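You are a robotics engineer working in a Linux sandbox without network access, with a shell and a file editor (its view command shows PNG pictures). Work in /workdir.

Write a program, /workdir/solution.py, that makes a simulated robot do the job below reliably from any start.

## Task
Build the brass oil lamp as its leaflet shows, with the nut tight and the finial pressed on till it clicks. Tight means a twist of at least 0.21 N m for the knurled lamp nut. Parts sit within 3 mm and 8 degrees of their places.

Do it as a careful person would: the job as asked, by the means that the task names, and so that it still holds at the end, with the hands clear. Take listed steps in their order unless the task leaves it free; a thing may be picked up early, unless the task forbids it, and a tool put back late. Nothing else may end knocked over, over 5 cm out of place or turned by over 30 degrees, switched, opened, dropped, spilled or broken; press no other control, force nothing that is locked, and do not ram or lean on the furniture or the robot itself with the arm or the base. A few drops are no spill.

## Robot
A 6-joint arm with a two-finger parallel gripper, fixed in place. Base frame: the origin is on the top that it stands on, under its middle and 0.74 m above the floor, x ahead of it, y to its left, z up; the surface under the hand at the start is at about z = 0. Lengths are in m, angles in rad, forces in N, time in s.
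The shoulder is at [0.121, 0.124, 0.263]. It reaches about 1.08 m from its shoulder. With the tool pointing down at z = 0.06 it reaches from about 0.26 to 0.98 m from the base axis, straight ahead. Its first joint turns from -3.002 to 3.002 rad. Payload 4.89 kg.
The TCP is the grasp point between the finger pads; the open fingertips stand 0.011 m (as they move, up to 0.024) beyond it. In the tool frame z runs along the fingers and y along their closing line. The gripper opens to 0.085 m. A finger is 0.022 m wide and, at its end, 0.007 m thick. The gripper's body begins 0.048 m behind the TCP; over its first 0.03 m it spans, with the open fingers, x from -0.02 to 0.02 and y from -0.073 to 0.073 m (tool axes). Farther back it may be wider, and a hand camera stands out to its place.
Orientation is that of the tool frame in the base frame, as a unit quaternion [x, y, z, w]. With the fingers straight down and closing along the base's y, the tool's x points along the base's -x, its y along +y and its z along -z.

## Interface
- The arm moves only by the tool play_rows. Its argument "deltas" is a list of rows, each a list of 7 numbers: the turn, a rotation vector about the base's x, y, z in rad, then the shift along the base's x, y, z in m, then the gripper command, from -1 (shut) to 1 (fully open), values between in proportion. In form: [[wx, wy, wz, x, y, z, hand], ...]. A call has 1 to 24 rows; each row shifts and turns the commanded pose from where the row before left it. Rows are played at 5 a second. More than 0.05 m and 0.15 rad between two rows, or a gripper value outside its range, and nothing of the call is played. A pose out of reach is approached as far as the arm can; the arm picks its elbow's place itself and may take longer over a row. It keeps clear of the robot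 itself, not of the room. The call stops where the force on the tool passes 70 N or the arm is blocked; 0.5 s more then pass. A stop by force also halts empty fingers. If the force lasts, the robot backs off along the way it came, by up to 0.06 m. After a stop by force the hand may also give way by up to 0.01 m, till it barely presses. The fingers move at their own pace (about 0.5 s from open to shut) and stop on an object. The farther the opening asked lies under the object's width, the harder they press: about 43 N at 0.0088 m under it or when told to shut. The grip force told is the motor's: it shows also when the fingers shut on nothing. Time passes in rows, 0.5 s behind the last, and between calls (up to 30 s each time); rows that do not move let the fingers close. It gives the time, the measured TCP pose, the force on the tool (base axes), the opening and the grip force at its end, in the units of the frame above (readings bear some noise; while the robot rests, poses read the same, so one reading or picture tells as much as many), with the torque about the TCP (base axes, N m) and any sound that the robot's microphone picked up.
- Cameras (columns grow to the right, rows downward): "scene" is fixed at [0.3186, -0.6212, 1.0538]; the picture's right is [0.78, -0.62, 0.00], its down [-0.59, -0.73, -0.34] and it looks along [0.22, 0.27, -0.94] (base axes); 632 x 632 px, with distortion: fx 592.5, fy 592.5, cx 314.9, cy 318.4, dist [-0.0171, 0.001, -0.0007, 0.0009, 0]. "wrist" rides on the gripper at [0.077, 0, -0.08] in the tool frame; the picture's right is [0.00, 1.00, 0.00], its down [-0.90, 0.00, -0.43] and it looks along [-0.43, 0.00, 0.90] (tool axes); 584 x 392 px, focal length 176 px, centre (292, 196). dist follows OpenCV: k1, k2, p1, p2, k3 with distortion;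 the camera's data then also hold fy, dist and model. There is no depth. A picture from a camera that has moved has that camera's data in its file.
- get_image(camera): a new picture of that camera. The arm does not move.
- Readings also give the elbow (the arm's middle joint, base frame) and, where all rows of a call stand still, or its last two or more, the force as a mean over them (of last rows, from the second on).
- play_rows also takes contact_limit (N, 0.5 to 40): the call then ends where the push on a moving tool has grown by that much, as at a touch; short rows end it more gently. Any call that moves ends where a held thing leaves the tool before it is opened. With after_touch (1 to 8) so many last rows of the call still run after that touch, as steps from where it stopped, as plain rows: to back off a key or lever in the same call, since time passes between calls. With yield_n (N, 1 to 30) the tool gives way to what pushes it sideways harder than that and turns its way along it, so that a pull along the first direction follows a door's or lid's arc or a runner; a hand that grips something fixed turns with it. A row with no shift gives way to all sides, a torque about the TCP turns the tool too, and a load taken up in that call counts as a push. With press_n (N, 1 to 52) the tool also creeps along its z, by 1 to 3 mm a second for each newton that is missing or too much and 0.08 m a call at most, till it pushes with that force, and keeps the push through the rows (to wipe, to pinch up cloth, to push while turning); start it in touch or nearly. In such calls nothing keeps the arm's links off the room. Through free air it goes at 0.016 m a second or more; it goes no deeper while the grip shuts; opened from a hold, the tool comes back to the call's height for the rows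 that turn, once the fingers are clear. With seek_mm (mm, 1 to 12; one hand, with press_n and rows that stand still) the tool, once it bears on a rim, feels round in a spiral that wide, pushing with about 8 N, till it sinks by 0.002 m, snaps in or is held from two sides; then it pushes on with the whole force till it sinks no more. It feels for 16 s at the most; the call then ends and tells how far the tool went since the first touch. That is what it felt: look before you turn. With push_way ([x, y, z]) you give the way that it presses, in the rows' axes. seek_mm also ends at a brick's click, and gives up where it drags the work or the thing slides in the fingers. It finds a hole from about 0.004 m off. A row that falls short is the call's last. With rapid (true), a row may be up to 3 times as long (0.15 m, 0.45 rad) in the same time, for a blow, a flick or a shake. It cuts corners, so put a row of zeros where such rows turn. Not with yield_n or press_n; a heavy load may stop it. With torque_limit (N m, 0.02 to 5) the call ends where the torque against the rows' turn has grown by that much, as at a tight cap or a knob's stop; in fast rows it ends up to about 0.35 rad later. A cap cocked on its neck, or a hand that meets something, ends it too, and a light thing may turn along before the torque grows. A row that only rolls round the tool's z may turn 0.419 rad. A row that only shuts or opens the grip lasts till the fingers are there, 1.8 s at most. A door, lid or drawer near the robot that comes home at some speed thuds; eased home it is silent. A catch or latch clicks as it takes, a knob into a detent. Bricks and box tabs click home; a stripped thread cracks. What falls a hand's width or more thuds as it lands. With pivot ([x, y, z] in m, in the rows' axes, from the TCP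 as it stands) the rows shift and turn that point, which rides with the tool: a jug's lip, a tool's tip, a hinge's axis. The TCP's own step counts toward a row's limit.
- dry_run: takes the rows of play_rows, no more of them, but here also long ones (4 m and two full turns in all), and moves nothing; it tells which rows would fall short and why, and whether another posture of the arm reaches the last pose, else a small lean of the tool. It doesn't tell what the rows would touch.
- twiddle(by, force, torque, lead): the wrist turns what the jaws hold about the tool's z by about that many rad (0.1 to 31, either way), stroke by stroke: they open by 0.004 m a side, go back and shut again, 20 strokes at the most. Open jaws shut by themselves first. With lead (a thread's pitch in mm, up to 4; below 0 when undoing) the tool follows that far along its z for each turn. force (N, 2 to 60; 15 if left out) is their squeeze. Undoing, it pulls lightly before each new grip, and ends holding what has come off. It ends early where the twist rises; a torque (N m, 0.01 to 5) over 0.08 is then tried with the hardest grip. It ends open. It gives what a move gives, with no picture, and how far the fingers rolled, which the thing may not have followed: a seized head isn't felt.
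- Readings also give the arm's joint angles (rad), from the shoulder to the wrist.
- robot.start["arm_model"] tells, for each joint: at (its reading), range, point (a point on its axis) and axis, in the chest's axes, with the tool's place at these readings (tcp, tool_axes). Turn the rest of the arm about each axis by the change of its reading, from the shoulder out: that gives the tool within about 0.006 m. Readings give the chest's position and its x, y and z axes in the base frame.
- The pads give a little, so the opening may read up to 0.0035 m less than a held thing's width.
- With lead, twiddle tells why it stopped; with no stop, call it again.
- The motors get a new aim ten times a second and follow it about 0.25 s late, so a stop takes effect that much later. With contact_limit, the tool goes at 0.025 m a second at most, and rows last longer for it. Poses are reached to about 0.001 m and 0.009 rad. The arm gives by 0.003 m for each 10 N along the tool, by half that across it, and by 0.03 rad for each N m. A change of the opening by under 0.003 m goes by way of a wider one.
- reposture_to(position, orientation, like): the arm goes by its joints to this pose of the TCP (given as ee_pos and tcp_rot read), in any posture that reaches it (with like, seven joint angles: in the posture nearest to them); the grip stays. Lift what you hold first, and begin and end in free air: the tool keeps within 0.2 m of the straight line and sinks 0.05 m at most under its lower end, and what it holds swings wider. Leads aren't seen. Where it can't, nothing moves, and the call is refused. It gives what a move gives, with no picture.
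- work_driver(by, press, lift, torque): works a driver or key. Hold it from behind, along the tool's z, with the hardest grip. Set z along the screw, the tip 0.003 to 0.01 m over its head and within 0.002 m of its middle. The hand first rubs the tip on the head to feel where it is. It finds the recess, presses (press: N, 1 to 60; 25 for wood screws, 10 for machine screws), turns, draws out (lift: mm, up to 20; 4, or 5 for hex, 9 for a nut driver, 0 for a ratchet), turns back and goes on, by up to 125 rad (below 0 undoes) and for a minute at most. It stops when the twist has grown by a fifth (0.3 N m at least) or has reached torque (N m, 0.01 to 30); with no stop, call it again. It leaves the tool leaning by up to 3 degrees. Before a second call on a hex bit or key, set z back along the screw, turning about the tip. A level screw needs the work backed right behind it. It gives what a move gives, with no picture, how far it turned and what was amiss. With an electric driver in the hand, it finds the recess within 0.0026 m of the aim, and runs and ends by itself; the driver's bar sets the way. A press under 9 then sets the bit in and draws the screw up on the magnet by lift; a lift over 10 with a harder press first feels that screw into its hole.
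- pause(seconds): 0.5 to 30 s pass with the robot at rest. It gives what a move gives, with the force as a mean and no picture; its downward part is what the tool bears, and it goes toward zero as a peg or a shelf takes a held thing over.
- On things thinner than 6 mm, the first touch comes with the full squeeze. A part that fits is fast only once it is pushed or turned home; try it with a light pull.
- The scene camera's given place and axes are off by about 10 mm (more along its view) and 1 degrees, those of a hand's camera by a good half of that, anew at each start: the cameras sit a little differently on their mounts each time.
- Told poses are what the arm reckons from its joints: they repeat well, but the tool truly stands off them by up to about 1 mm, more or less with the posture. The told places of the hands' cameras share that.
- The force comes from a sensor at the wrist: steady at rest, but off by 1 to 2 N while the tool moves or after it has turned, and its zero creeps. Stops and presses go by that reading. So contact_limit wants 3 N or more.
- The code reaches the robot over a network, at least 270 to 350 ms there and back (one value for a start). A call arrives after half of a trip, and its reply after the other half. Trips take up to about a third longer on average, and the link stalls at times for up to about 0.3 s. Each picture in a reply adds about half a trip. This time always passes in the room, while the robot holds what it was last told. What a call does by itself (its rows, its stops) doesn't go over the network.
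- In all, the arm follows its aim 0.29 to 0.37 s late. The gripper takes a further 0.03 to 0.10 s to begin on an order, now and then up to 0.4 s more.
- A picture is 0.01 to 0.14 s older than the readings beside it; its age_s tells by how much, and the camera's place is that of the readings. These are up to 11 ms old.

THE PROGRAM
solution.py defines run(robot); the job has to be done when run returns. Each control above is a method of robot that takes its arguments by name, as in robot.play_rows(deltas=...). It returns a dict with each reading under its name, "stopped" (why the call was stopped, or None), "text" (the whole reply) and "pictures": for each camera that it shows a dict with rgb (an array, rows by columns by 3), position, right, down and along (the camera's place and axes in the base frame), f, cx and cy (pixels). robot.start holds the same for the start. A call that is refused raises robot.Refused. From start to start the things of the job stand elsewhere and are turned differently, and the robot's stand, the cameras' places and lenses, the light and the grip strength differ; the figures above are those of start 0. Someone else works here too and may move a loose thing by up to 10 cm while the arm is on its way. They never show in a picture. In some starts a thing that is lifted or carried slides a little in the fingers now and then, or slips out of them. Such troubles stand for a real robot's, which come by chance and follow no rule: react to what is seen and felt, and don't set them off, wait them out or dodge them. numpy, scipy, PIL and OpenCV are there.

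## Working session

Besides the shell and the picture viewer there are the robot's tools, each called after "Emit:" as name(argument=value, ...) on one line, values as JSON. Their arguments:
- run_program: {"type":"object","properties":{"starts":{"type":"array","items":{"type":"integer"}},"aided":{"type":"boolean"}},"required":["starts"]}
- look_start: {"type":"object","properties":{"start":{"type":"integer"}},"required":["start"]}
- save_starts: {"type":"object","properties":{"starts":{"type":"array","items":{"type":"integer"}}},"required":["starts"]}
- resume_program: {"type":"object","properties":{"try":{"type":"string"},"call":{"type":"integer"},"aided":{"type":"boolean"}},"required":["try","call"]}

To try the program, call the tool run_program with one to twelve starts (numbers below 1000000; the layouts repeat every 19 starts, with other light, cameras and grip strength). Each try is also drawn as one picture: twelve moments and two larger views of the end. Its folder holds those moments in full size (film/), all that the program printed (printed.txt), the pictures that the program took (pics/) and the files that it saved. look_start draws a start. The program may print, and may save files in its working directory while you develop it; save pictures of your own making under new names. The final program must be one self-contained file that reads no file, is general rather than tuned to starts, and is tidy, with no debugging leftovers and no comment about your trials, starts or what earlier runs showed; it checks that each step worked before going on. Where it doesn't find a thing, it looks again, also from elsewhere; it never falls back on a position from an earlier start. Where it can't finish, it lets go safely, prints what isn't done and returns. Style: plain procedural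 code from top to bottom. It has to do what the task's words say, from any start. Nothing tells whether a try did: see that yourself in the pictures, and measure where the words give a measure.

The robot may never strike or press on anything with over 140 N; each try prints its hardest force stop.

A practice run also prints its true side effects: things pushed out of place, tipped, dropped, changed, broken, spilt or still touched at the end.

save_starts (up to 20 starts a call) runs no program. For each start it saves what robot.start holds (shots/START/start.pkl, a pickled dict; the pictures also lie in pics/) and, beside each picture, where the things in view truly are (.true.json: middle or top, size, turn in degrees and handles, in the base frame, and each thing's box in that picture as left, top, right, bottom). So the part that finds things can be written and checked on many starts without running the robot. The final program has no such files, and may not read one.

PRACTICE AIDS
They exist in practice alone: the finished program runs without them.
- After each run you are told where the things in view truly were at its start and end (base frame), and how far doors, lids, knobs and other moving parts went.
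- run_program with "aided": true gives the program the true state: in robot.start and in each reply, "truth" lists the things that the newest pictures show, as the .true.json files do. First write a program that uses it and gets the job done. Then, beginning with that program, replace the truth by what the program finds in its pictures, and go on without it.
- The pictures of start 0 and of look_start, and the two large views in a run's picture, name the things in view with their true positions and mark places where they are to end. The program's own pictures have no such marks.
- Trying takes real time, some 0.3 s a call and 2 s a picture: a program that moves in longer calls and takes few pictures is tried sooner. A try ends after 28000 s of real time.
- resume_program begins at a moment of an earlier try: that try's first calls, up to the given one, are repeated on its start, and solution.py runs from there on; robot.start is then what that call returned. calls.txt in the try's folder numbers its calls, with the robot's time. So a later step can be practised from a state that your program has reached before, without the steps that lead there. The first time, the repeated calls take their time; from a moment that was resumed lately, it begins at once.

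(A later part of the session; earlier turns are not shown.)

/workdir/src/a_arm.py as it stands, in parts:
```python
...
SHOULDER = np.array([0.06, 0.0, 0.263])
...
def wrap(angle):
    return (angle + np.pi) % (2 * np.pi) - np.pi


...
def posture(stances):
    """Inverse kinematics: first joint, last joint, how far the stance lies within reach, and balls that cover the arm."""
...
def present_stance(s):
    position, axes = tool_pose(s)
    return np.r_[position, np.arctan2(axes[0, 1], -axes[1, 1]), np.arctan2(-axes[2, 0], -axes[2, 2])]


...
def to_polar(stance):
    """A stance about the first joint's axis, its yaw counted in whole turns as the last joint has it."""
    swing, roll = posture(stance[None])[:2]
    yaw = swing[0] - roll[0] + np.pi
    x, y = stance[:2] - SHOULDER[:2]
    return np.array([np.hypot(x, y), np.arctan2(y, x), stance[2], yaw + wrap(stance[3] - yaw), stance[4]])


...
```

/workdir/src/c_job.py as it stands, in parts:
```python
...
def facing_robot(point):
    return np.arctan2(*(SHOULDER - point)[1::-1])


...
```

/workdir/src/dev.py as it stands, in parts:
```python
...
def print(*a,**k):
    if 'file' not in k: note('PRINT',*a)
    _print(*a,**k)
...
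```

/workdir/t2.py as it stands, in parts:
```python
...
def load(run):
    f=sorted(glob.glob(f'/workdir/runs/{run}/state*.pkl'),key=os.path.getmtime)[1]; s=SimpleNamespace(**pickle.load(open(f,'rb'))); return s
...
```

```bash
cd /workdir && cat t3.py cups.py off.py tr.py t2.py ed.py lg.py; ls runs | tail -20
```

```text
import json,sys,glob,numpy as np
np.set_printoptions(precision=1,suppress=True)
def trace(run,a,b):
  for l in open(f'/workdir/runs/{run}/log.jsonl'):
    d=json.loads(l); r=d['r']
    if a<=d['n']<=b and 'ee_pos' in r:
        p=np.array(r['ee_pos']); c=min([t for t in r['truth'] if t['name']=='oil cup'],key=lambda t:np.linalg.norm(np.array(t['centre'])-p+[0,0,.027]))
        t=[t for t in r['truth'] if 'large lamp' in t['name']]
        print(d['n'],d['tag'][4:22],p*1000,c['centre'],c['tilt'],c['foot_top_z'],t and (t[0]['centre'],t[0]['yaw'],t[0]['tilt']))
trace('025_start26',228,239); trace('025_start26',258,269)
R={'L':[],'s':[]}; Z=[]
for d in sorted(glob.glob('/workdir/runs/025_start*')+glob.glob('/workdir/runs/020_start*')):
    L=[json.loads(l) for l in open(d+'/log.jsonl')]
    seen={}
    for l in L:
        if l['tag'].startswith(('nut','finial','green')) and l['r'].get('truth'):
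            T=l['r']['truth']
            for key,name,z in (('L','large lamp tier',.09),('s','small lamp tier',.147)):
                t=[t for t in T if t['name']==name]
                if t: seen[key]=max(seen.get(key,[]),[np.linalg.norm((np.array(c['centre'])-t[0]['centre'])[:2])*1000 for c in T if c['name']=='oil cup' and abs(c['centre'][2]-z)<.0005],key=len)
    for k,v in seen.items(): R[k]+=v
    row=[]
    for i,l in enumerate(L):
        if 'cup:set_fingers<let_go<leave' in l['tag']:
            j=i-1
            while 'push_down' not in L[j]['tag']: j-=1
            k=j
            while ':lift' not in L[k]['tag']: k-=1
            while 'ee_pos' not in L[k-1]['r']: k-=1
            z=(L[j]['r']['ee_pos'][2]-L[k-1]['r']['ee_pos'][2])*1000
            row.append(f"{z-(76 if z<110 else 133):+.1f}{'*' if L[j]['r']['stopped'] else ''}({sum('push_down' in x['tag'] for x in L[k:i])-1})")
    print(d[-7:],*row)
print({k:(len(v),np.mean(v),np.std(v)) for k,v in R.items()})
import json,sys,numpy as np
run=sys.argv[1]; last=None
for l in open(f'/workdir/runs/{run}/log.jsonl'):
    d=json.loads(l); T=d['r'].get('truth')
    if not T: continue
    f=[t for t in T if t['name']=='large lamp tier']
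    if not f or f[0]['centre'][2]<.07: continue
    c=np.array(f[0]['centre'])
    bad=[(np.round((np.array(t['centre'])-[c[0],c[1],0])*1000).tolist(),t.get('tilt')) for t in T if t['name']=='oil cup' and .085<t['centre'][2]<.095 and abs(np.linalg.norm((np.array(t['centre'])-c)[:2])-.0595)>.003 and np.linalg.norm((np.array(t['centre'])-c)[:2])<.1]
    if bad and bad!=last: print(d['n'],d['tag'],bad); last=bad
import pickle,time,os,sys
exec(open('/workdir/src/a_arm.py').read()+open('/workdir/src/b_eye.py').read()+open('/workdir/src/c_job.py').read())
np.set_printoptions(precision=1,suppress=True,linewidth=170)
def state(run,n):
    s=SimpleNamespace(**pickle.load(open(f'/workdir/runs/{run}/state{n}.pkl','rb'))); s.roll=0; s.posts=[Post(*p) for p in s.posts]; return s
exec(open('/workdir/t2.py').read().split("if __name__")[0])
import itertools,re
def states(run): return sorted(int(re.findall(r'state(\d+)',f)[0]) for f in glob.glob(f'/workdir/runs/{run}/state*.pkl'))
def state_at(run,n):
    S=states(run); k=max([x for x in S[1:] if x<=n] or [S[1]]); s=SimpleNamespace(**pickle.load(open(f'/workdir/runs/{run}/state{k}.pkl','rb'))); s.posts=[Post(*p) for p in s.posts]; return s
def rodsets(run):
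    P=[o for o in rl.pics(run) if o['cam']=='wrist' and 'measure_rod' in o['tag'] and 'survey' not in o['tag']]
    for i in range(0,len(P)-2,3):
        s=state_at(run,P[i]['n']); V=[]
        for o in P[i:i+3]: s.reply=o['reply']; v=make_view(s,rl.pic(o)); v.n=o['n']; v.tag=o['tag']; v.truth=o['truth']; V.append(v)
        yield s,V
if __name__=='__main__':
  for run in sys.argv[1:]:
    r0=state_at(run,0).rod; last=None
    for s,V in rodsets(run):
        h=round(stack_height(s)*1000)
        if h==last and h<180: continue
        last=h
        p,a=match_rod(s,V,r0+[.008,-.006,0],.02)
        places=r0+block((-.03,-.03,0),(.03,.03,0),.0006); places=places[np.linalg.norm(places-p,axis=1)>.006]
        A=np.array([rod_answers(s,v,places) for v in V]); k=A.sum(0).argmax()
        print(run[4:],V[0].n,h,((p-r0)[:2]*1000).round(1),a,'false',A[:,k])
exec(open('/workdir/tv.py').read()+open('/workdir/src/c_job.py').read())
import sys,glob
def load(run):
    f=sorted(glob.glob(f'/workdir/runs/{run}/state*.pkl'),key=os.path.getmtime)[1]; s=SimpleNamespace(**pickle.load(open(f,'rb'))); return s
def views_between(s,run,a,b):
    V=[]
    for o in rl.pics(run):
        if o['cam']=='wrist' and o['reply'] and a<=o['n']<=b: s.reply=o['reply']; v=make_view(s,rl.pic(o)); v.tag=o['tag']; v.n=o['n']; v.truth=o['truth']; V.append(v)
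    return V
if __name__=='__main__':
  rows=[]
  for run,a,b,p in [('020_start3',160,171,(330,-984)),('020_start3',418,429,(330,-984)),('020_start3',430,441,(336,-478)),('020_start4',597,608,(370,-492)),('020_start4',609,620,(412,-818)),('020_start4',214,225,(316,-872))]:
    s=load(run); V=[v for v in views_between(s,run,a,b) if 'inspect' in v.tag]
    P=np.r_[p,12]/1000
    print(run,[(v.n,round(np.linalg.norm(v.position-P)*1000),round(unit(v.position-P)[2],2)) for v in V])
    rows.append(np.hstack([crop(v,P,40,2.5)[0] if 0 else cv2.resize(crop(v,P,40,3)[0],(200,200)) for v in V[:5]]))
  cv2.imwrite('/workdir/v/a.png',np.vstack(rows)[...,::-1])
A,B,C,D='/workdir/src/a_arm.py','/workdir/src/b_eye.py','/workdir/src/c_job.py','/workdir/src/dev.py'
def sub(f,a,b):
    t=open(f).read(); assert t.count(a)==1,(f,a[:70],t.count(a)); open(f,'w').write(t.replace(a,b))
def between(f,a,b,new):
    t=open(f).read(); assert t.count(a)==1,(f,a,t.count(a)); i=t.index(a); j=t.index(b,i+1) if b else len(t); open(f,'w').write(t[:i]+new+t[j:])
import json,sys
a,b=int(sys.argv[2]),int(sys.argv[3]); key=sys.argv[4] if len(sys.argv)>4 else None
for l in open(f'/workdir/runs/{sys.argv[1]}/log.jsonl'):
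    d=json.loads(l); r=d['r']
    if not a<=d['n']<=b: continue
    if d['call']=='get_image': print(d['n'],'pic',d['tag'],[(t['centre'],t['tilt']) for t in r.get('truth',[]) if key and key in t['name']][:3])
    else:
        kw=dict(d['kw']); dl=kw.pop('deltas',None)
        print(d['n'],r['time'],[round(x*1000,1) for x in dl[3:6]]+[dl[7]] if dl else d['call'],kw or '','p',[round(x*1000,1) for x in r['ee_pos']],'F',r.get('mean force',r['wrist_force']),'w',round(r['grip_width']*1000,1),(r['stopped'] or '')[:60],r.get('heard',''))
019_start0
019_start5
019_start6
019_start7
020_start1
020_start3
020_start4
020_start6
021_start3
022_start6
023_start3
024_start6
025_start24
025_start26
025_start27
025_start28
025_start29
025_start30
025_start31
025_start32
```

```bash
cd /workdir && python t3.py; cat tv.py rl.py sh.py
```

```text
228 resting_force<thre [ 491.9 -240.2  130.2] [0.492, -0.24, 0.104] 1 [0.09, 0.118] ([0.533, -0.198, 0.08], 18.0, 0)
230 push_down<thread<s [ 491.9 -240.4  120.3] [0.492, -0.24, 0.094] 1 [0.08, 0.108] ([0.533, -0.199, 0.081], 18.0, 5)
231 resting_force<lowe [ 491.9 -240.3  120.6] [0.492, -0.24, 0.094] 1 [0.08, 0.109] ([0.533, -0.199, 0.081], 18.0, 4)
232 push_down<lower<se [ 492.  -240.5  120.3] [0.492, -0.24, 0.094] 1 [0.08, 0.108] ([0.533, -0.199, 0.081], 19.0, 5)
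233 resting_force<lowe [ 492.  -240.5  120.3] [0.492, -0.24, 0.094] 1 [0.08, 0.108] ([0.533, -0.199, 0.081], 19.0, 5)
234 push_down<lower<se [ 492.2 -240.6  120.3] [0.492, -0.24, 0.094] 1 [0.08, 0.108] ([0.533, -0.199, 0.081], 19.0, 5)
235 resting_force<lowe [ 492.2 -240.6  120.3] [0.492, -0.24, 0.094] 1 [0.08, 0.108] ([0.533, -0.199, 0.081], 19.0, 5)
236 push_down<lower<se [ 492.4 -240.8  120.3] [0.493, -0.241, 0.094] 1 [0.08, 0.108] ([0.533, -0.199, 0.081], 19.0, 5)
237 resting_force<lowe [ 492.4 -240.7  120.3] [0.493, -0.241, 0.094] 1 [0.08, 0.108] ([0.533, -0.199, 0.081], 19.0, 5)
238 push_down<lower<se [ 492.8 -241.1  119.6] [0.493, -0.241, 0.094] 1 [0.079, 0.108] ([0.533, -0.199, 0.081], 19.0, 5)
239 set_fingers<let_go [ 492.9 -241.3  120.1] [0.493, -0.217, 0.091] 70 [0.065, 0.116] ([0.533, -0.199, 0.08], 19.0, 0)
259 push_down<thread<s [ 549.3 -253.8  121.4] [0.549, -0.253, 0.096] 0 [0.082, 0.11] ([0.533, -0.198, 0.081], 19.0, 3)
260 push_down<thread<s [ 549.7 -254.2  119.5] [0.55, -0.254, 0.094] 0 [0.08, 0.108] ([0.533, -0.199, 0.081], 19.0, 5)
261 resting_force<lowe [ 549.7 -254.2  119.6] [0.55, -0.254, 0.094] 0 [0.08, 0.108] ([0.533, -0.199, 0.081], 19.0, 5)
262 push_down<lower<se [ 549.8 -254.2  119.4] [0.55, -0.254, 0.094] 0 [0.08, 0.108] ([0.533, -0.199, 0.081], 19.0, 5)
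263 resting_force<lowe [ 549.8 -254.2  119.5] [0.55, -0.254, 0.094] 0 [0.08, 0.108] ([0.533, -0.199, 0.081], 19.0, 5)
264 push_down<lower<se [ 549.9 -254.2  119.4] [0.55, -0.254, 0.094] 0 [0.08, 0.108] ([0.533, -0.199, 0.081], 19.0, 5)
265 resting_force<lowe [ 549.9 -254.2  119.5] [0.55, -0.254, 0.094] 0 [0.08, 0.108] ([0.533, -0.199, 0.081], 19.0, 5)
266 push_down<lower<se [ 549.6 -254.1  119. ] [0.55, -0.254, 0.094] 0 [0.08, 0.108] ([0.533, -0.199, 0.081], 19.0, 5)
267 resting_force<lowe [ 549.4 -254.1  118.9] [0.55, -0.254, 0.093] 0 [0.079, 0.108] ([0.533, -0.199, 0.081], 19.0, 5)
268 push_down<lower<se [ 549.1 -254.5  113.8] [0.55, -0.255, 0.089] 5 [0.074, 0.105] ([0.533, -0.198, 0.081], 17.0, 3)
269 set_fingers<let_go [ 549.3 -254.4  113.4] [0.551, -0.255, 0.09] 0 [0.076, 0.104] ([0.533, -0.199, 0.08], 17.0, 0)
_start1 -0.5(1) -1.1(1) -0.5(1) +0.4(2) +0.3(2) -0.8(1) -0.9(1) -0.2(2) -0.2(1) -0.1(1)
_start3 +0.1(2) -1.1(1) -0.7(1) +0.0*(1) +0.6(2) -0.2(2)
_start4 +0.6*(1) -0.5(1) -1.1(1) -0.6(1) -0.3(2) -0.3(2) +0.2(4) +0.3(2) +0.2(2) -0.3(1)
_start6 -0.5(1) -0.1(2)
start24 -0.7(1) -1.2(1) +1.7*(2) -0.4(1) +0.9(2) -0.3(1) -0.4(2) +0.2(6) +0.1(2) -0.1(2)
start26 -0.8(1) -1.3(1) +2.4(5) -2.5(6) -0.8(1) +0.0(1) -1.0(1) +0.4(4) -0.5(1) +0.0(1)
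start27 +0.1(2) +0.3(2) -1.1(1) -0.3(1) +0.3(2) -0.2*(1) +1.2(7) -0.2(2) +0.8(2) -0.3(1)
start28 +0.0(2) +2.1*(2) +2.4*(2) -0.5(1) +1.6(2) -0.6(2) -0.7(1) -0.3(2) +0.1(2) -0.7(1)
start29 +1.5(2) -0.5(3) +2.1*(2) -1.1(1) -0.7(1) +0.0(1) +0.1(2) -0.9(1) -0.1(1) -0.1(3)
start30 +0.2(2) -0.8(1) -1.2(1) -0.3(1) -0.9(1) -1.7(3) -0.6(1) +0.0(1) -0.8(1) +0.1(1)
start31
start32 +0.4(2) +0.2(2) -0.2(2) -1.0(1) -0.4(1) -1.0(1) +0.3(2) +0.2(2) -0.4(1) -0.1(1)
{'L': (48, np.float64(59.71159112641872), np.float64(0.46193630664203644)), 's': (32, np.float64(39.875652119842385), np.float64(0.6808950119586201))}
import pickle,time,os
exec(open('/workdir/src/a_arm.py').read()+open('/workdir/src/b_eye.py').read())
import rl,geo
np.set_printoptions(precision=2,suppress=True,linewidth=170)
TN={'collar':'collar','large baluster':'large bal','large tier':'large lamp','cup':'oil cup','red bead':'red en','small baluster':'small bal','small tier':'small lamp','green bead':'green','blue disc':'blue','nut':'nut','finial':'finial','foot':'foot'}
def fresh(): return SimpleNamespace(mount=np.zeros(6),calibrated=False,screens=[])
def views_of(s,L):
    V=[]
    for l in L:
        if l['cam']=='wrist': s.reply=l['r']; V.append(make_view(s,l['pic'])); V[-1].tag=l['name']
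    return V
def run_views(s,run):
    V=[]
    for o in rl.pics(run):
        if o['cam']=='wrist' and o['reply']: s.reply=o['reply']; v=make_view(s,rl.pic(o)); v.tag=o['tag']; v.n=o['n']; v.truth=o['truth']; v.reply=o['reply']; V.append(v)
    return V
def crop(v,p,half=40,k=4):
    u=np.round(project(v,p)); im=cv2.getRectSubPix(v.rgb,(2*half+1,2*half+1),tuple(map(float,u))); im=cv2.resize(im,None,fx=k,fy=k,interpolation=cv2.INTER_CUBIC).clip(0,255).astype(np.uint8)
    def dots(P,c=(0,255,255)):
        for q in np.atleast_2d(project(v,P)): cv2.circle(im,tuple(int(x) for x in np.round(((q-u+half+.5)*k-.5))),0,c,-1)
    return im,dots
P0=dict(zip(['green bead','blue disc','nut','collar','red bead','small baluster','large baluster','finial','large tier','small tier','foot'],[(.3668,-.2462),(.5426,-.1633),(.6596,-.0879),(.591,-.046),(.729,-.162),(.792,-.222),(.85,-.374),(.929,-.446),(.435,-.095),(.517,.095),(.617,-.26)]))
import json,os,numpy as np
from PIL import Image
def log(run): return [json.loads(l) for l in open(f'/workdir/runs/{run}/log.jsonl')]
def pics(run):
    """list of dict(n,tag,cam,file,truth,reply)"""
    d=f'/workdir/runs/{run}/pics/'; F=sorted([f for f in os.listdir(d) if f.endswith('.png') and not f.startswith('000')],key=lambda f:int(f.split('_')[0]))
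    out=[];last=None
    for e in log(run):
        if e['call']=='get_image': out.append(dict(n=e['n'],tag=e['tag'],cam=e['kw']['camera'],truth=e['r'].get('truth'),reply=last))
        else: last=e['r']
    F=F[len(F)-len(out):] if len(F)>=len(out) else F
    for o,f in zip(out,F): o['file']=d+f
    return [o for o in out if 'file' in o]
def pic(o):
    c=json.load(open(o['file'][:-4]+'.json')); c={k:np.array(v) if isinstance(v,list) else v for k,v in c.items()}
    c['rgb']=np.array(Image.open(o['file']).convert('RGB')); return c
def sheet(ims,name='a',W=1600):
    c=min(len(ims),max(1,W//ims[0].shape[1])); ims=list(ims)
    while len(ims)%c: ims.append(ims[0]*0)
    Image.fromarray(np.vstack([np.hstack(ims[k:k+c]) for k in range(0,len(ims),c)])).save(f'/workdir/v/{name}.png')
import sys,cv2
from rl import *
box=sys.argv[1].split(','); x0,y0,x1,y1=map(int,box[:4]); k=float(box[4]); ims=[]
for a in sys.argv[2:]:
    run,ns=a.split(':'); P=pics(run.replace('/','_start'))
    for n in ns.split(','):
        lo,hi=(int(n.split('-')[0]),int(n.split('-')[-1]))
        for o in P:
            if lo<=o['n']<=hi:
                im=cv2.resize(pic(o)['rgb'][y0:y1,x0:x1],None,fx=k,fy=k,interpolation=cv2.INTER_CUBIC if k>1 else cv2.INTER_AREA);cv2.putText(im,f"{run} {o['n']} {o['tag'][:28]}",(3,12),0,.38,(0,255,255));ims.append(im)
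sheet(ims)
```

```bash
cd /workdir && cat > t4.py <<'E'
import json,sys,glob,numpy as np
np.set_printoptions(precision=1,suppress=True)
def cuptraces(run,which=None):
    L=[json.loads(l) for l in open(f'/workdir/runs/{run}/log.jsonl')]
    c=0
    for i,l in enumerate(L):
        if 'cup:set_fingers<let_go<leave' in l['tag']:
            c+=1
            if which and c not in which: continue
            k=i
            while ':lift' not in L[k]['tag']: k-=1
            k0=k
            while 'ee_pos' not in L[k-1]['r']: k-=1
            z0=L[k-1]['r']['ee_pos'][2]
            print('--',run,'cup',c)
            for x in L[k0+2:i+2]:
                r=x['r']
                if 'ee_pos' not in r or 'settle' in x['tag']: continue
                p=np.array(r['ee_pos']); z=(p[2]-z0)*1000; z-=76 if z<115 else 133
                T=r['truth']; cups=[t for t in T if t['name']=='oil cup']
                cu=min(cups,key=lambda t:np.linalg.norm(np.array(t['centre'])-p+[0,0,.027])) if cups else None
                t=[t for t in T if ('large lamp' if c<7 else 'small lamp') in t['name']]
                print(x['n'],x['tag'][4:24].ljust(20),p[:2]*1000,f'{z:+.1f}','*' if r['stopped'] else ' ',np.array(r.get('mean force',r['wrist_force'])),cu and (cu['foot_top_z'][0],cu['tilt']),t and (t[0]['yaw'],t[0]['tilt']))
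if __name__=='__main__':
  for a in sys.argv[1:]:
    run,w=a.split(':'); cuptraces(run.replace('/','_start'),[int(x) for x in w.split(',')])
E
python t4.py 025/28:2,3,5 025/29:1,3 025/24:3,8 025/27:7 025/26:3
```

```text
-- 025_start28 cup 2
228 push_down<thread<set [ 257.2 -460.2] +23.2   [-0.3 -0.2 -0.2] (0.099, 1) (119.0, 0)
234 resting_force<thread [ 256.6 -460.6] +12.8   [-0.3  0.1 -0.4] (0.089, 0) (119.0, 0)
236 push_down<thread<set [ 256.5 -460.1] +2.4 * [0.3 0.4 0.3] (0.078, 0) (119.0, 5)
237 resting_force<lower< [ 256.5 -460.1] +2.4   [-0.   0.2  0.6] (0.078, 0) (119.0, 5)
238 push_down<lower<set_ [ 256.4 -460. ] +2.1 * [0.5 0.1 0.2] (0.078, 0) (118.0, 0)
239 set_fingers<let_go<l [ 256.5 -460.1] +1.9   [ 0.2 -0.1  0.1] (0.076, 0) (118.0, 0)
240 let_go<leave<set_cup [ 256.1 -459.9] -4.9   [-0.4  0.3 -0.6] (0.076, 0) (118.0, 0)
-- 025_start28 cup 3
254 push_down<thread<set [ 204.1 -488.2] +23.2   [-0.5  0.4  0.1] (0.099, 1) (118.0, 0)
256 resting_force<thread [ 205.3 -488. ] +12.6   [ 0.   0.2 -0.2] (0.089, 0) (118.0, 0)
258 push_down<thread<set [ 204.5 -488.1] +2.7 * [-0.8  0.2  0.4] (0.079, 0) (118.0, 5)
259 resting_force<lower< [ 205.  -487.6] +2.9   [-1.7  0.2  0.6] (0.079, 0) (118.0, 5)
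260 push_down<lower<set_ [ 204.7 -487.8] +2.4 * [-1.   0.4  0. ] (0.078, 0) (118.0, 5)
261 set_fingers<let_go<l [ 205.7 -488.4] +2.5   [-0.3  0.1  0. ] (0.076, 0) (117.0, 0)
262 let_go<leave<set_cup [ 205.9 -487.9] -5.0   [-0.4  0.1 -0.2] (0.076, 0) (117.0, 0)
-- 025_start28 cup 5
342 push_down<thread<set [ 304.8 -551.3] +23.0   [-0.2 -0.1  0.1] (0.099, 0) (118.0, 0)
345 resting_force<thread [ 304.3 -550.3] +13.2   [ 0.2 -0.3 -0. ] (0.089, 0) (118.0, 0)
347 push_down<thread<set [ 305.7 -550.5] +1.7 * [0.1 0.1 0.9] (0.078, 0) (119.0, 5)
348 resting_force<lower< [ 305.2 -550.9] +2.1   [ 1.5 -0.3  0.8] (0.078, 0) (118.0, 4)
349 push_down<lower<set_ [ 305.3 -550.5] +1.6   [ 2.5 -1.9  3.7] (0.078, 0) (119.0, 5)
350 set_fingers<let_go<l [ 305.4 -550.4] +1.6   [ 0.1 -0.2  0.1] (0.076, 0) (119.0, 0)
351 let_go<leave<set_cup [ 304.6 -550.1] -7.2   [-0.1  0.  -0.4] (0.076, 0) (119.0, 0)
-- 025_start29 cup 1
193 push_down<thread<set [ 664.9 -225. ] +22.8   [ 0.1 -0.2 -1.1] (0.099, 0) (-1.0, 0)
199 resting_force<thread [ 666.4 -225.7] +13.4   [-0.3  0.  -1. ] (0.089, 0) (-1.0, 0)
201 push_down<thread<set [ 666.4 -224.2] +2.5 * [1.5 1.7 1.3] (0.079, 0) (-2.0, 4)
202 resting_force<lower< [ 666.3 -224.4] +2.8   [1.7 1.6 1. ] (0.079, 0) (-3.0, 4)
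203 push_down<lower<set_ [ 667.  -224.9] +1.5   [1.8 1.3 2.4] (0.078, 0) (-3.0, 5)
204 set_fingers<let_go<l [ 666.  -225.2] -0.8   [0.2 0.6 0.1] (0.076, 0) (-3.0, 0)
205 let_go<leave<set_cup [ 666.2 -225.3] -7.4   [-0.7 -0.5 -1.2] (0.076, 0) (-3.0, 0)
-- 025_start29 cup 3
242 push_down<thread<set [ 564.5 -229.5] +22.2   [-0.2  0.2 -0.6] (0.076, 0) (-1.0, 0)
248 resting_force<thread [ 564.8 -229.2] +12.8   [-0.8  0.4  0.1] (0.076, 0) (-1.0, 0)
250 push_down<thread<set [ 564.1 -229.1] +3.1 * [-1.  -0.1  1. ] (0.071, 5) (0.0, 5)
251 resting_force<lower< [ 564.2 -229.2] +3.1   [-1.1  0.3  0.7] (0.071, 5) (0.0, 5)
252 push_down<lower<set_ [ 564.  -229.2] +2.1 * [ 0.6 -0.4 -0.8] (0.076, 0) (0.0, 0)
253 set_fingers<let_go<l [ 564.  -229.2] +2.2   [ 0.3 -0.4 -0.3] (0.076, 0) (0.0, 0)
254 let_go<leave<set_cup [ 564.2 -229.2] -4.9   [ 0.3 -0.5 -1.5] (0.076, 0) (0.0, 0)
-- 025_start24 cup 3
242 push_down<thread<set [ 469.8 -382.6] +22.7   [ 0.1 -0.2 -0.5] (0.076, 0) (104.0, 0)
244 resting_force<thread [ 469.8 -382.7] +13.4   [-0.  -0.1 -0.5] (0.076, 0) (104.0, 0)
246 push_down<thread<set [ 469.3 -382.9] +2.1 * [-0.5  0.   0.8] (0.071, 5) (103.0, 5)
247 resting_force<lower< [ 469.4 -382.8] +2.1   [-0.5  0.1  0.6] (0.071, 5) (103.0, 5)
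248 push_down<lower<set_ [ 469.3 -382.9] +1.7 * [ 0.3 -0.3 -0.7] (0.076, 0) (103.0, 0)
249 set_fingers<let_go<l [ 469.3 -382.9] +1.9   [ 0.   0.  -0.4] (0.076, 0) (103.0, 0)
250 let_go<leave<set_cup [ 469.4 -383.1] -5.7   [ 0.1  0.6 -0.8] (0.076, 0) (103.0, 0)
-- 025_start24 cup 8
428 travel<bring<set_cup [ 491.  -392.9] +39.4   [0.4 0.9 0.7] (0.172, 1) (74.0, 0)
429 push_down<thread<set [ 491.3 -393.1] +22.9   [-0.2 -0.2  0. ] (0.155, 1) (74.0, 0)
431 resting_force<thread [ 491.4 -393.1] +13.2   [-0.3  0.1  0.1] (0.146, 1) (74.0, 0)
433 push_down<thread<set [ 491.4 -393.5] +5.7 * [ 0.4 -0.5  1.1] (0.139, 1) (75.0, 5)
434 push_down<thread<set [ 491.4 -393.5] +5.6 * [-0.2  0.1  0.7] (0.138, 1) (75.0, 5)
435 resting_force<thread [ 491.4 -393.4] +5.6   [-0.1  0.3  0.6] (0.139, 1) (75.0, 5)
436 thread<set_cup       [ 491.3 -393.1] +12.5   [-0.5 -0.3 -1.1] (0.146, 1) (75.0, 0)
437 resting_force<thread [ 491.3 -393.1] +12.5   [-0.3 -0.  -1. ] (0.145, 1) (75.0, 0)
440 resting_force<thread [ 493.  -393.5] +13.0   [ 0.1  0.1 -0.3] (0.146, 1) (75.0, 0)
442 push_down<thread<set [ 492.9 -393.4] +5.7 * [-0.2 -0.2  0.9] (0.139, 1) (74.0, 5)
443 push_down<thread<set [ 492.9 -393.3] +5.7 * [ 0.1 -0.2  1.4] (0.138, 1) (74.0, 5)
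444 resting_force<thread [ 492.9 -393.3] +5.7   [ 0.2 -0.2  1.1] (0.139, 0) (74.0, 5)
445 thread<set_cup       [ 493.1 -393.4] +12.6   [ 0.3  0.  -0.9] (0.145, 0) (74.0, 0)
446 resting_force<thread [ 493.1 -393.4] +12.5   [ 0.4 -0.2 -0.8] (0.145, 0) (74.0, 0)
451 resting_force<thread [ 489.9 -391.6] +13.2   [0.1 0.2 0. ] (0.146, 0) (74.0, 0)
453 push_down<thread<set [ 489.7 -391.1] +3.1 * [ 0.1 -0.6 -0.6] (0.136, 0) (74.0, 0)
454 resting_force<lower< [ 489.8 -391.1] +3.3   [-0.1 -0.6 -0.5] (0.136, 0) (74.0, 0)
455 push_down<lower<set_ [ 490.2 -391.4] +0.2   [-1.1  2.1  0. ] (0.133, 0) (74.0, 0)
456 set_fingers<let_go<l [ 489.3 -392. ] +0.2   [-0.1  0.6 -0.2] (0.133, 0) (74.0, 0)
457 let_go<leave<set_cup [ 489.4 -391.9] +49.9   [-0.2  0.4 -0.5] (0.133, 0) (74.0, 0)
-- 025_start27 cup 7
369 travel<bring<set_cup [ 263.  -602.3] +38.6   [ 3.7 -2.3 -1.9] (0.172, 1) (-165.0, 0)
370 push_down<thread<set [ 262.9 -602.1] +23.5   [ 0.   0.2 -0.1] (0.156, 1) (-165.0, 0)
374 resting_force<thread [ 262.1 -601.7] +13.2   [ 0.6 -0.1 -0.2] (0.146, 0) (-165.0, 0)
376 push_down<thread<set [ 262.3 -602.1] +5.3 * [-0.4 -0.2  0.7] (0.138, 0) (-165.0, 5)
377 push_down<thread<set [ 262.3 -602.2] +5.2 * [-0.3 -0.1  0.6] (0.138, 1) (-165.0, 5)
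378 resting_force<thread [ 262.3 -602.1] +5.2   [-0.3 -0.1  0.4] (0.138, 1) (-165.0, 5)
379 thread<set_cup       [ 262.2 -602. ] +11.6   [ 0.   0.1 -0.4] (0.144, 1) (-165.0, 0)
380 resting_force<thread [ 262.2 -602. ] +12.0   [ 0.   0.1 -0.6] (0.145, 1) (-165.0, 0)
382 resting_force<thread [ 264.5 -602.2] +12.9   [ 0.4  0.1 -0.2] (0.146, 0) (-165.0, 0)
384 push_down<thread<set [ 264.4 -602.5] +5.5 * [-0.4 -0.1  0.5] (0.138, 1) (-165.0, 5)
385 push_down<thread<set [ 264.4 -602.5] +5.4 * [-0.1 -0.1  0.9] (0.138, 2) (-165.0, 5)
386 resting_force<thread [ 264.4 -602.5] +5.4   [0.  0.1 0.7] (0.138, 2) (-165.0, 5)
387 thread<set_cup       [ 264.5 -602.3] +11.6   [ 0.  -0.3 -0.6] (0.144, 2) (-165.0, 0)
388 resting_force<thread [ 264.5 -602.3] +11.7   [ 0.3 -0.2 -0.7] (0.144, 2) (-165.0, 0)
391 resting_force<thread [ 261.  -600.5] +13.2   [ 0.5 -0.5 -0.5] (0.146, 2) (-165.0, 0)
393 push_down<thread<set [ 261.4 -600.2] +3.8 * [-0.6  0.7  0.7] (0.136, 3) (-164.0, 4)
394 push_down<thread<set [ 261.6 -601. ] +2.4 * [-0.5  0.3 -0.8] (0.133, 7) (-163.0, 0)
395 resting_force<lower< [ 260.8 -600.4] +2.2   [-0.1  0.  -1.1] (0.133, 7) (-162.0, 0)
396 push_down<lower<set_ [ 261.  -600.4] +1.2   [0.3 0.2 0.5] (0.132, 7) (-162.0, 0)
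397 set_fingers<let_go<l [ 260.6 -600.5] -0.1   [ 0.2 -0.1  0.7] (0.133, 0) (-162.0, 0)
398 let_go<leave<set_cup [ 261.  -599.7] +50.5   [-0.1  0.1  0.7] (0.133, 0) (-162.0, 0)
-- 025_start26 cup 3
223 push_down<thread<set [ 492.8 -240. ] +23.0   [-0.6 -0.1  0.3] (0.1, 1) (18.0, 0)
228 resting_force<thread [ 491.9 -240.2] +13.0   [-1.2 -0.1 -0.1] (0.09, 1) (18.0, 0)
230 push_down<thread<set [ 491.9 -240.4] +3.1 * [ 0.3 -0.6  1.4] (0.08, 1) (18.0, 5)
231 resting_force<lower< [ 491.9 -240.3] +3.4   [ 0.1 -0.7  1.4] (0.08, 1) (18.0, 4)
232 push_down<lower<set_ [ 492.  -240.5] +3.1 * [-0.3  0.2  0.8] (0.08, 1) (19.0, 5)
233 resting_force<lower< [ 492.  -240.5] +3.1   [-0.1  0.3  0.8] (0.08, 1) (19.0, 5)
234 push_down<lower<set_ [ 492.2 -240.6] +3.1 * [ 0.4 -0.2  1.5] (0.08, 1) (19.0, 5)
235 resting_force<lower< [ 492.2 -240.6] +3.1   [ 0.2 -0.2  1.5] (0.08, 1) (19.0, 5)
236 push_down<lower<set_ [ 492.4 -240.8] +3.1 * [ 0.3 -0.2  1.6] (0.08, 1) (19.0, 5)
237 resting_force<lower< [ 492.4 -240.7] +3.1   [ 0.2 -0.1  1.4] (0.08, 1) (19.0, 5)
238 push_down<lower<set_ [ 492.8 -241.1] +2.4   [-0.1  0.6  6.3] (0.079, 1) (19.0, 5)
239 set_fingers<let_go<l [ 492.9 -241.3] +2.9   [-0.1  0.2  0.5] (0.065, 70) (19.0, 0)
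240 let_go<leave<set_cup [ 492.1 -240.5] -7.1   [ 0.4  0.5 -0.2] (0.065, 70) (19.0, 0)
```

```bash
cd /workdir && cat > t5.py <<'E'
exec(open('/workdir/off.py').read())
import glob,json
for f in sorted(glob.glob('shots/*/start.pkl'),key=lambda f:int(f.split('/')[1])):
    r=pickle.load(open(f,'rb')); s=SimpleNamespace(reply=r); sc=r['pictures']['scene']
    mid=np.array(sc['position'])-np.array(sc['along'])*sc['position'][2]/sc['along'][2]
    p=to_polar(present_stance(s)); sw=wrap(facing_robot(mid)+np.pi)
    print(f.split('/')[1],int(f.split('/')[1])%19,'r %.2f ang %.0f z %.2f yaw %.0f lean %.0f'%(p[0],*np.degrees(p[1:2]),p[2],*np.degrees(p[3:])),'mid ang %.0f r %.2f'%(np.degrees(sw),np.linalg.norm((mid-SHOULDER)[:2])),'roll %.0f'%np.degrees(posture(present_stance(s)[None])[1][0]))
for d in sorted(glob.glob('runs/025_start*')):
    L=[json.loads(l) for l in open(d+'/log.jsonl')][:3]
    out=[]
    for l in L:
        if 'ee_pos' in l['r']:
            s=SimpleNamespace(reply=l['r']); p=to_polar(present_stance(s)); out.append('r %.2f ang %.0f z %.2f yaw %.0f'%(p[0],np.degrees(p[1]),p[2],np.degrees(p[3])))
    print(d[-7:],out)
E
python t5.py; python lg.py 025_start31 0 6; ls runs/025_start31 runs/025_start31/film
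```

```text
0 0 r 0.47 ang -10 z 0.32 yaw 180 lean 0 mid ang -33 r 0.59 roll -27
1 1 r 0.54 ang -11 z 0.34 yaw 180 lean -0 mid ang -31 r 0.70 roll -25
2 2 r 0.53 ang -29 z 0.32 yaw 180 lean -0 mid ang -20 r 0.69 roll -43
3 3 r 0.58 ang -55 z 0.29 yaw 180 lean 0 mid ang -72 r 0.58 roll -69
4 4 r 0.41 ang -40 z 0.28 yaw 180 lean -0 mid ang -74 r 0.59 roll -59
5 5 r 0.58 ang -76 z 0.34 yaw 180 lean -0 mid ang -27 r 0.63 roll -89
6 6 r 0.60 ang -53 z 0.29 yaw 180 lean 0 mid ang -18 r 0.66 roll -66
7 7 r 0.43 ang -6 z 0.35 yaw 180 lean 0 mid ang -23 r 0.57 roll -24
8 8 r 0.59 ang -82 z 0.26 yaw 180 lean -0 mid ang -73 r 0.65 roll -95
9 9 r 0.56 ang -48 z 0.26 yaw 180 lean 0 mid ang -70 r 0.62 roll -62
10 10 r 0.59 ang -27 z 0.29 yaw 180 lean -0 mid ang -22 r 0.58 roll -40
11 11 r 0.64 ang 110 z 0.33 yaw 180 lean -0 mid ang 80 r 0.61 roll 98
12 12 r 0.56 ang 5 z 0.35 yaw 180 lean -0 mid ang -52 r 0.64 roll -9
13 13 r 0.57 ang 28 z 0.33 yaw 180 lean 0 mid ang -15 r 0.63 roll 15
14 14 r 0.49 ang -70 z 0.31 yaw 180 lean -0 mid ang -24 r 0.64 roll -86
15 15 r 0.54 ang -35 z 0.29 yaw 180 lean 0 mid ang -17 r 0.68 roll -50
16 16 r 0.45 ang 8 z 0.25 yaw 180 lean -0 mid ang -27 r 0.68 roll -9
17 17 r 0.54 ang -34 z 0.25 yaw 180 lean -0 mid ang -13 r 0.51 roll -49
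18 18 r 0.59 ang -63 z 0.34 yaw 180 lean -0 mid ang -75 r 0.66 roll -76
100 5 r 0.51 ang -74 z 0.33 yaw 180 lean -0 mid ang -29 r 0.63 roll -89
101 6 r 0.54 ang 24 z 0.27 yaw 180 lean -0 mid ang -19 r 0.57 roll 9
102 7 r 0.49 ang -29 z 0.28 yaw 180 lean -0 mid ang -14 r 0.50 roll -45
103 8 r 0.45 ang -49 z 0.35 yaw 180 lean 0 mid ang -80 r 0.61 roll -66
104 9 r 0.60 ang -60 z 0.35 yaw 180 lean -0 mid ang -73 r 0.63 roll -72
105 10 r 0.44 ang -61 z 0.29 yaw 180 lean -0 mid ang -14 r 0.54 roll -79
106 11 r 0.54 ang 48 z 0.31 yaw 180 lean -0 mid ang 70 r 0.67 roll 33
107 12 r 0.56 ang -57 z 0.30 yaw 180 lean -0 mid ang -78 r 0.60 roll -71
108 13 r 0.44 ang -69 z 0.31 yaw 180 lean 0 mid ang -22 r 0.65 roll -86
109 14 r 0.38 ang 11 z 0.26 yaw 180 lean -0 mid ang -26 r 0.64 roll -9
110 15 r 0.51 ang 17 z 0.29 yaw 180 lean -0 mid ang -20 r 0.62 roll 1
111 16 r 0.58 ang -14 z 0.26 yaw 180 lean -0 mid ang -28 r 0.71 roll -28
112 17 r 0.57 ang 8 z 0.34 yaw 180 lean -0 mid ang -19 r 0.54 roll -6
113 18 r 0.61 ang -92 z 0.27 yaw 180 lean -0 mid ang -75 r 0.59 roll -105
114 0 r 0.43 ang -62 z 0.33 yaw 180 lean -0 mid ang -28 r 0.61 roll -80
115 1 r 0.42 ang -65 z 0.34 yaw 180 lean 0 mid ang -30 r 0.59 roll -83
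116 2 r 0.41 ang 20 z 0.31 yaw 180 lean -0 mid ang -22 r 0.64 roll 1
117 3 r 0.39 ang -35 z 0.32 yaw 180 lean -0 mid ang -67 r 0.59 roll -56
118 4 r 0.55 ang -87 z 0.32 yaw 180 lean -0 mid ang -68 r 0.60 roll -101
119 5 r 0.53 ang -48 z 0.27 yaw 180 lean -0 mid ang -23 r 0.68 roll -63
start24 ['r 0.44 ang 0 z 0.40 yaw 180', 'r 0.47 ang -35 z 0.40 yaw 145']
start26 ['r 0.42 ang -62 z 0.40 yaw 180', 'r 0.47 ang -27 z 0.40 yaw 153']
start27 ['r 0.59 ang -79 z 0.40 yaw 180', 'r 0.47 ang -72 z 0.40 yaw 108']
start28 ['r 0.58 ang -38 z 0.40 yaw 180', 'r 0.47 ang -65 z 0.40 yaw 115']
start29 ['r 0.45 ang -64 z 0.40 yaw 180', 'r 0.47 ang -19 z 0.40 yaw 161']
start30 ['r 0.47 ang 49 z 0.40 yaw 180', 'r 0.47 ang 67 z 0.40 yaw 247']
start31 ['r 0.79 ang -105 z 0.40 yaw 180', 'r 0.82 ang -110 z 0.41 yaw 179', 'r 0.82 ang -110 z 0.41 yaw 179']
start32 ['r 0.51 ang 21 z 0.40 yaw 180', 'r 0.47 ang -22 z 0.40 yaw 158']
1 1.4 [0.0, 0.0, 62.6, 3]  p [-144.2, -762.1, 400.0] F [-0.4, 0.2, -0.1] w 85.0  
2 3.4 [506.7, 265.9, 0.0, 24]  p [-221.2, -772.6, 410.4] F [3.5, 4.2, 1.9] w 85.0 stopped in row 6: the force on the tool passed its limit at  
3 4.8 [0.0, 0.0, 0.0, 2]  p [-219.0, -772.5, 411.4] F [-0.6, 1.16, 0.3] w 85.0  
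4 6.0 [0.0, 0.0, 0.0, 1] {'contact_limit': 10} p [-219.0, -772.5, 411.4] F [0.01, 0.37, 0.19] w 85.0  
runs/025_start31:
calls.txt
film
film.png
log.jsonl
notes.txt
pics
printed.txt
solution.py

runs/025_start31/film:
00_0s.png
01_0s.png
02_0s.png
03_6s.png
04_6s.png
05_6s.png
06_6s.png
07_6s.png
08_6s.png
09_6s.png
10_6s.png
11_6s.png
```

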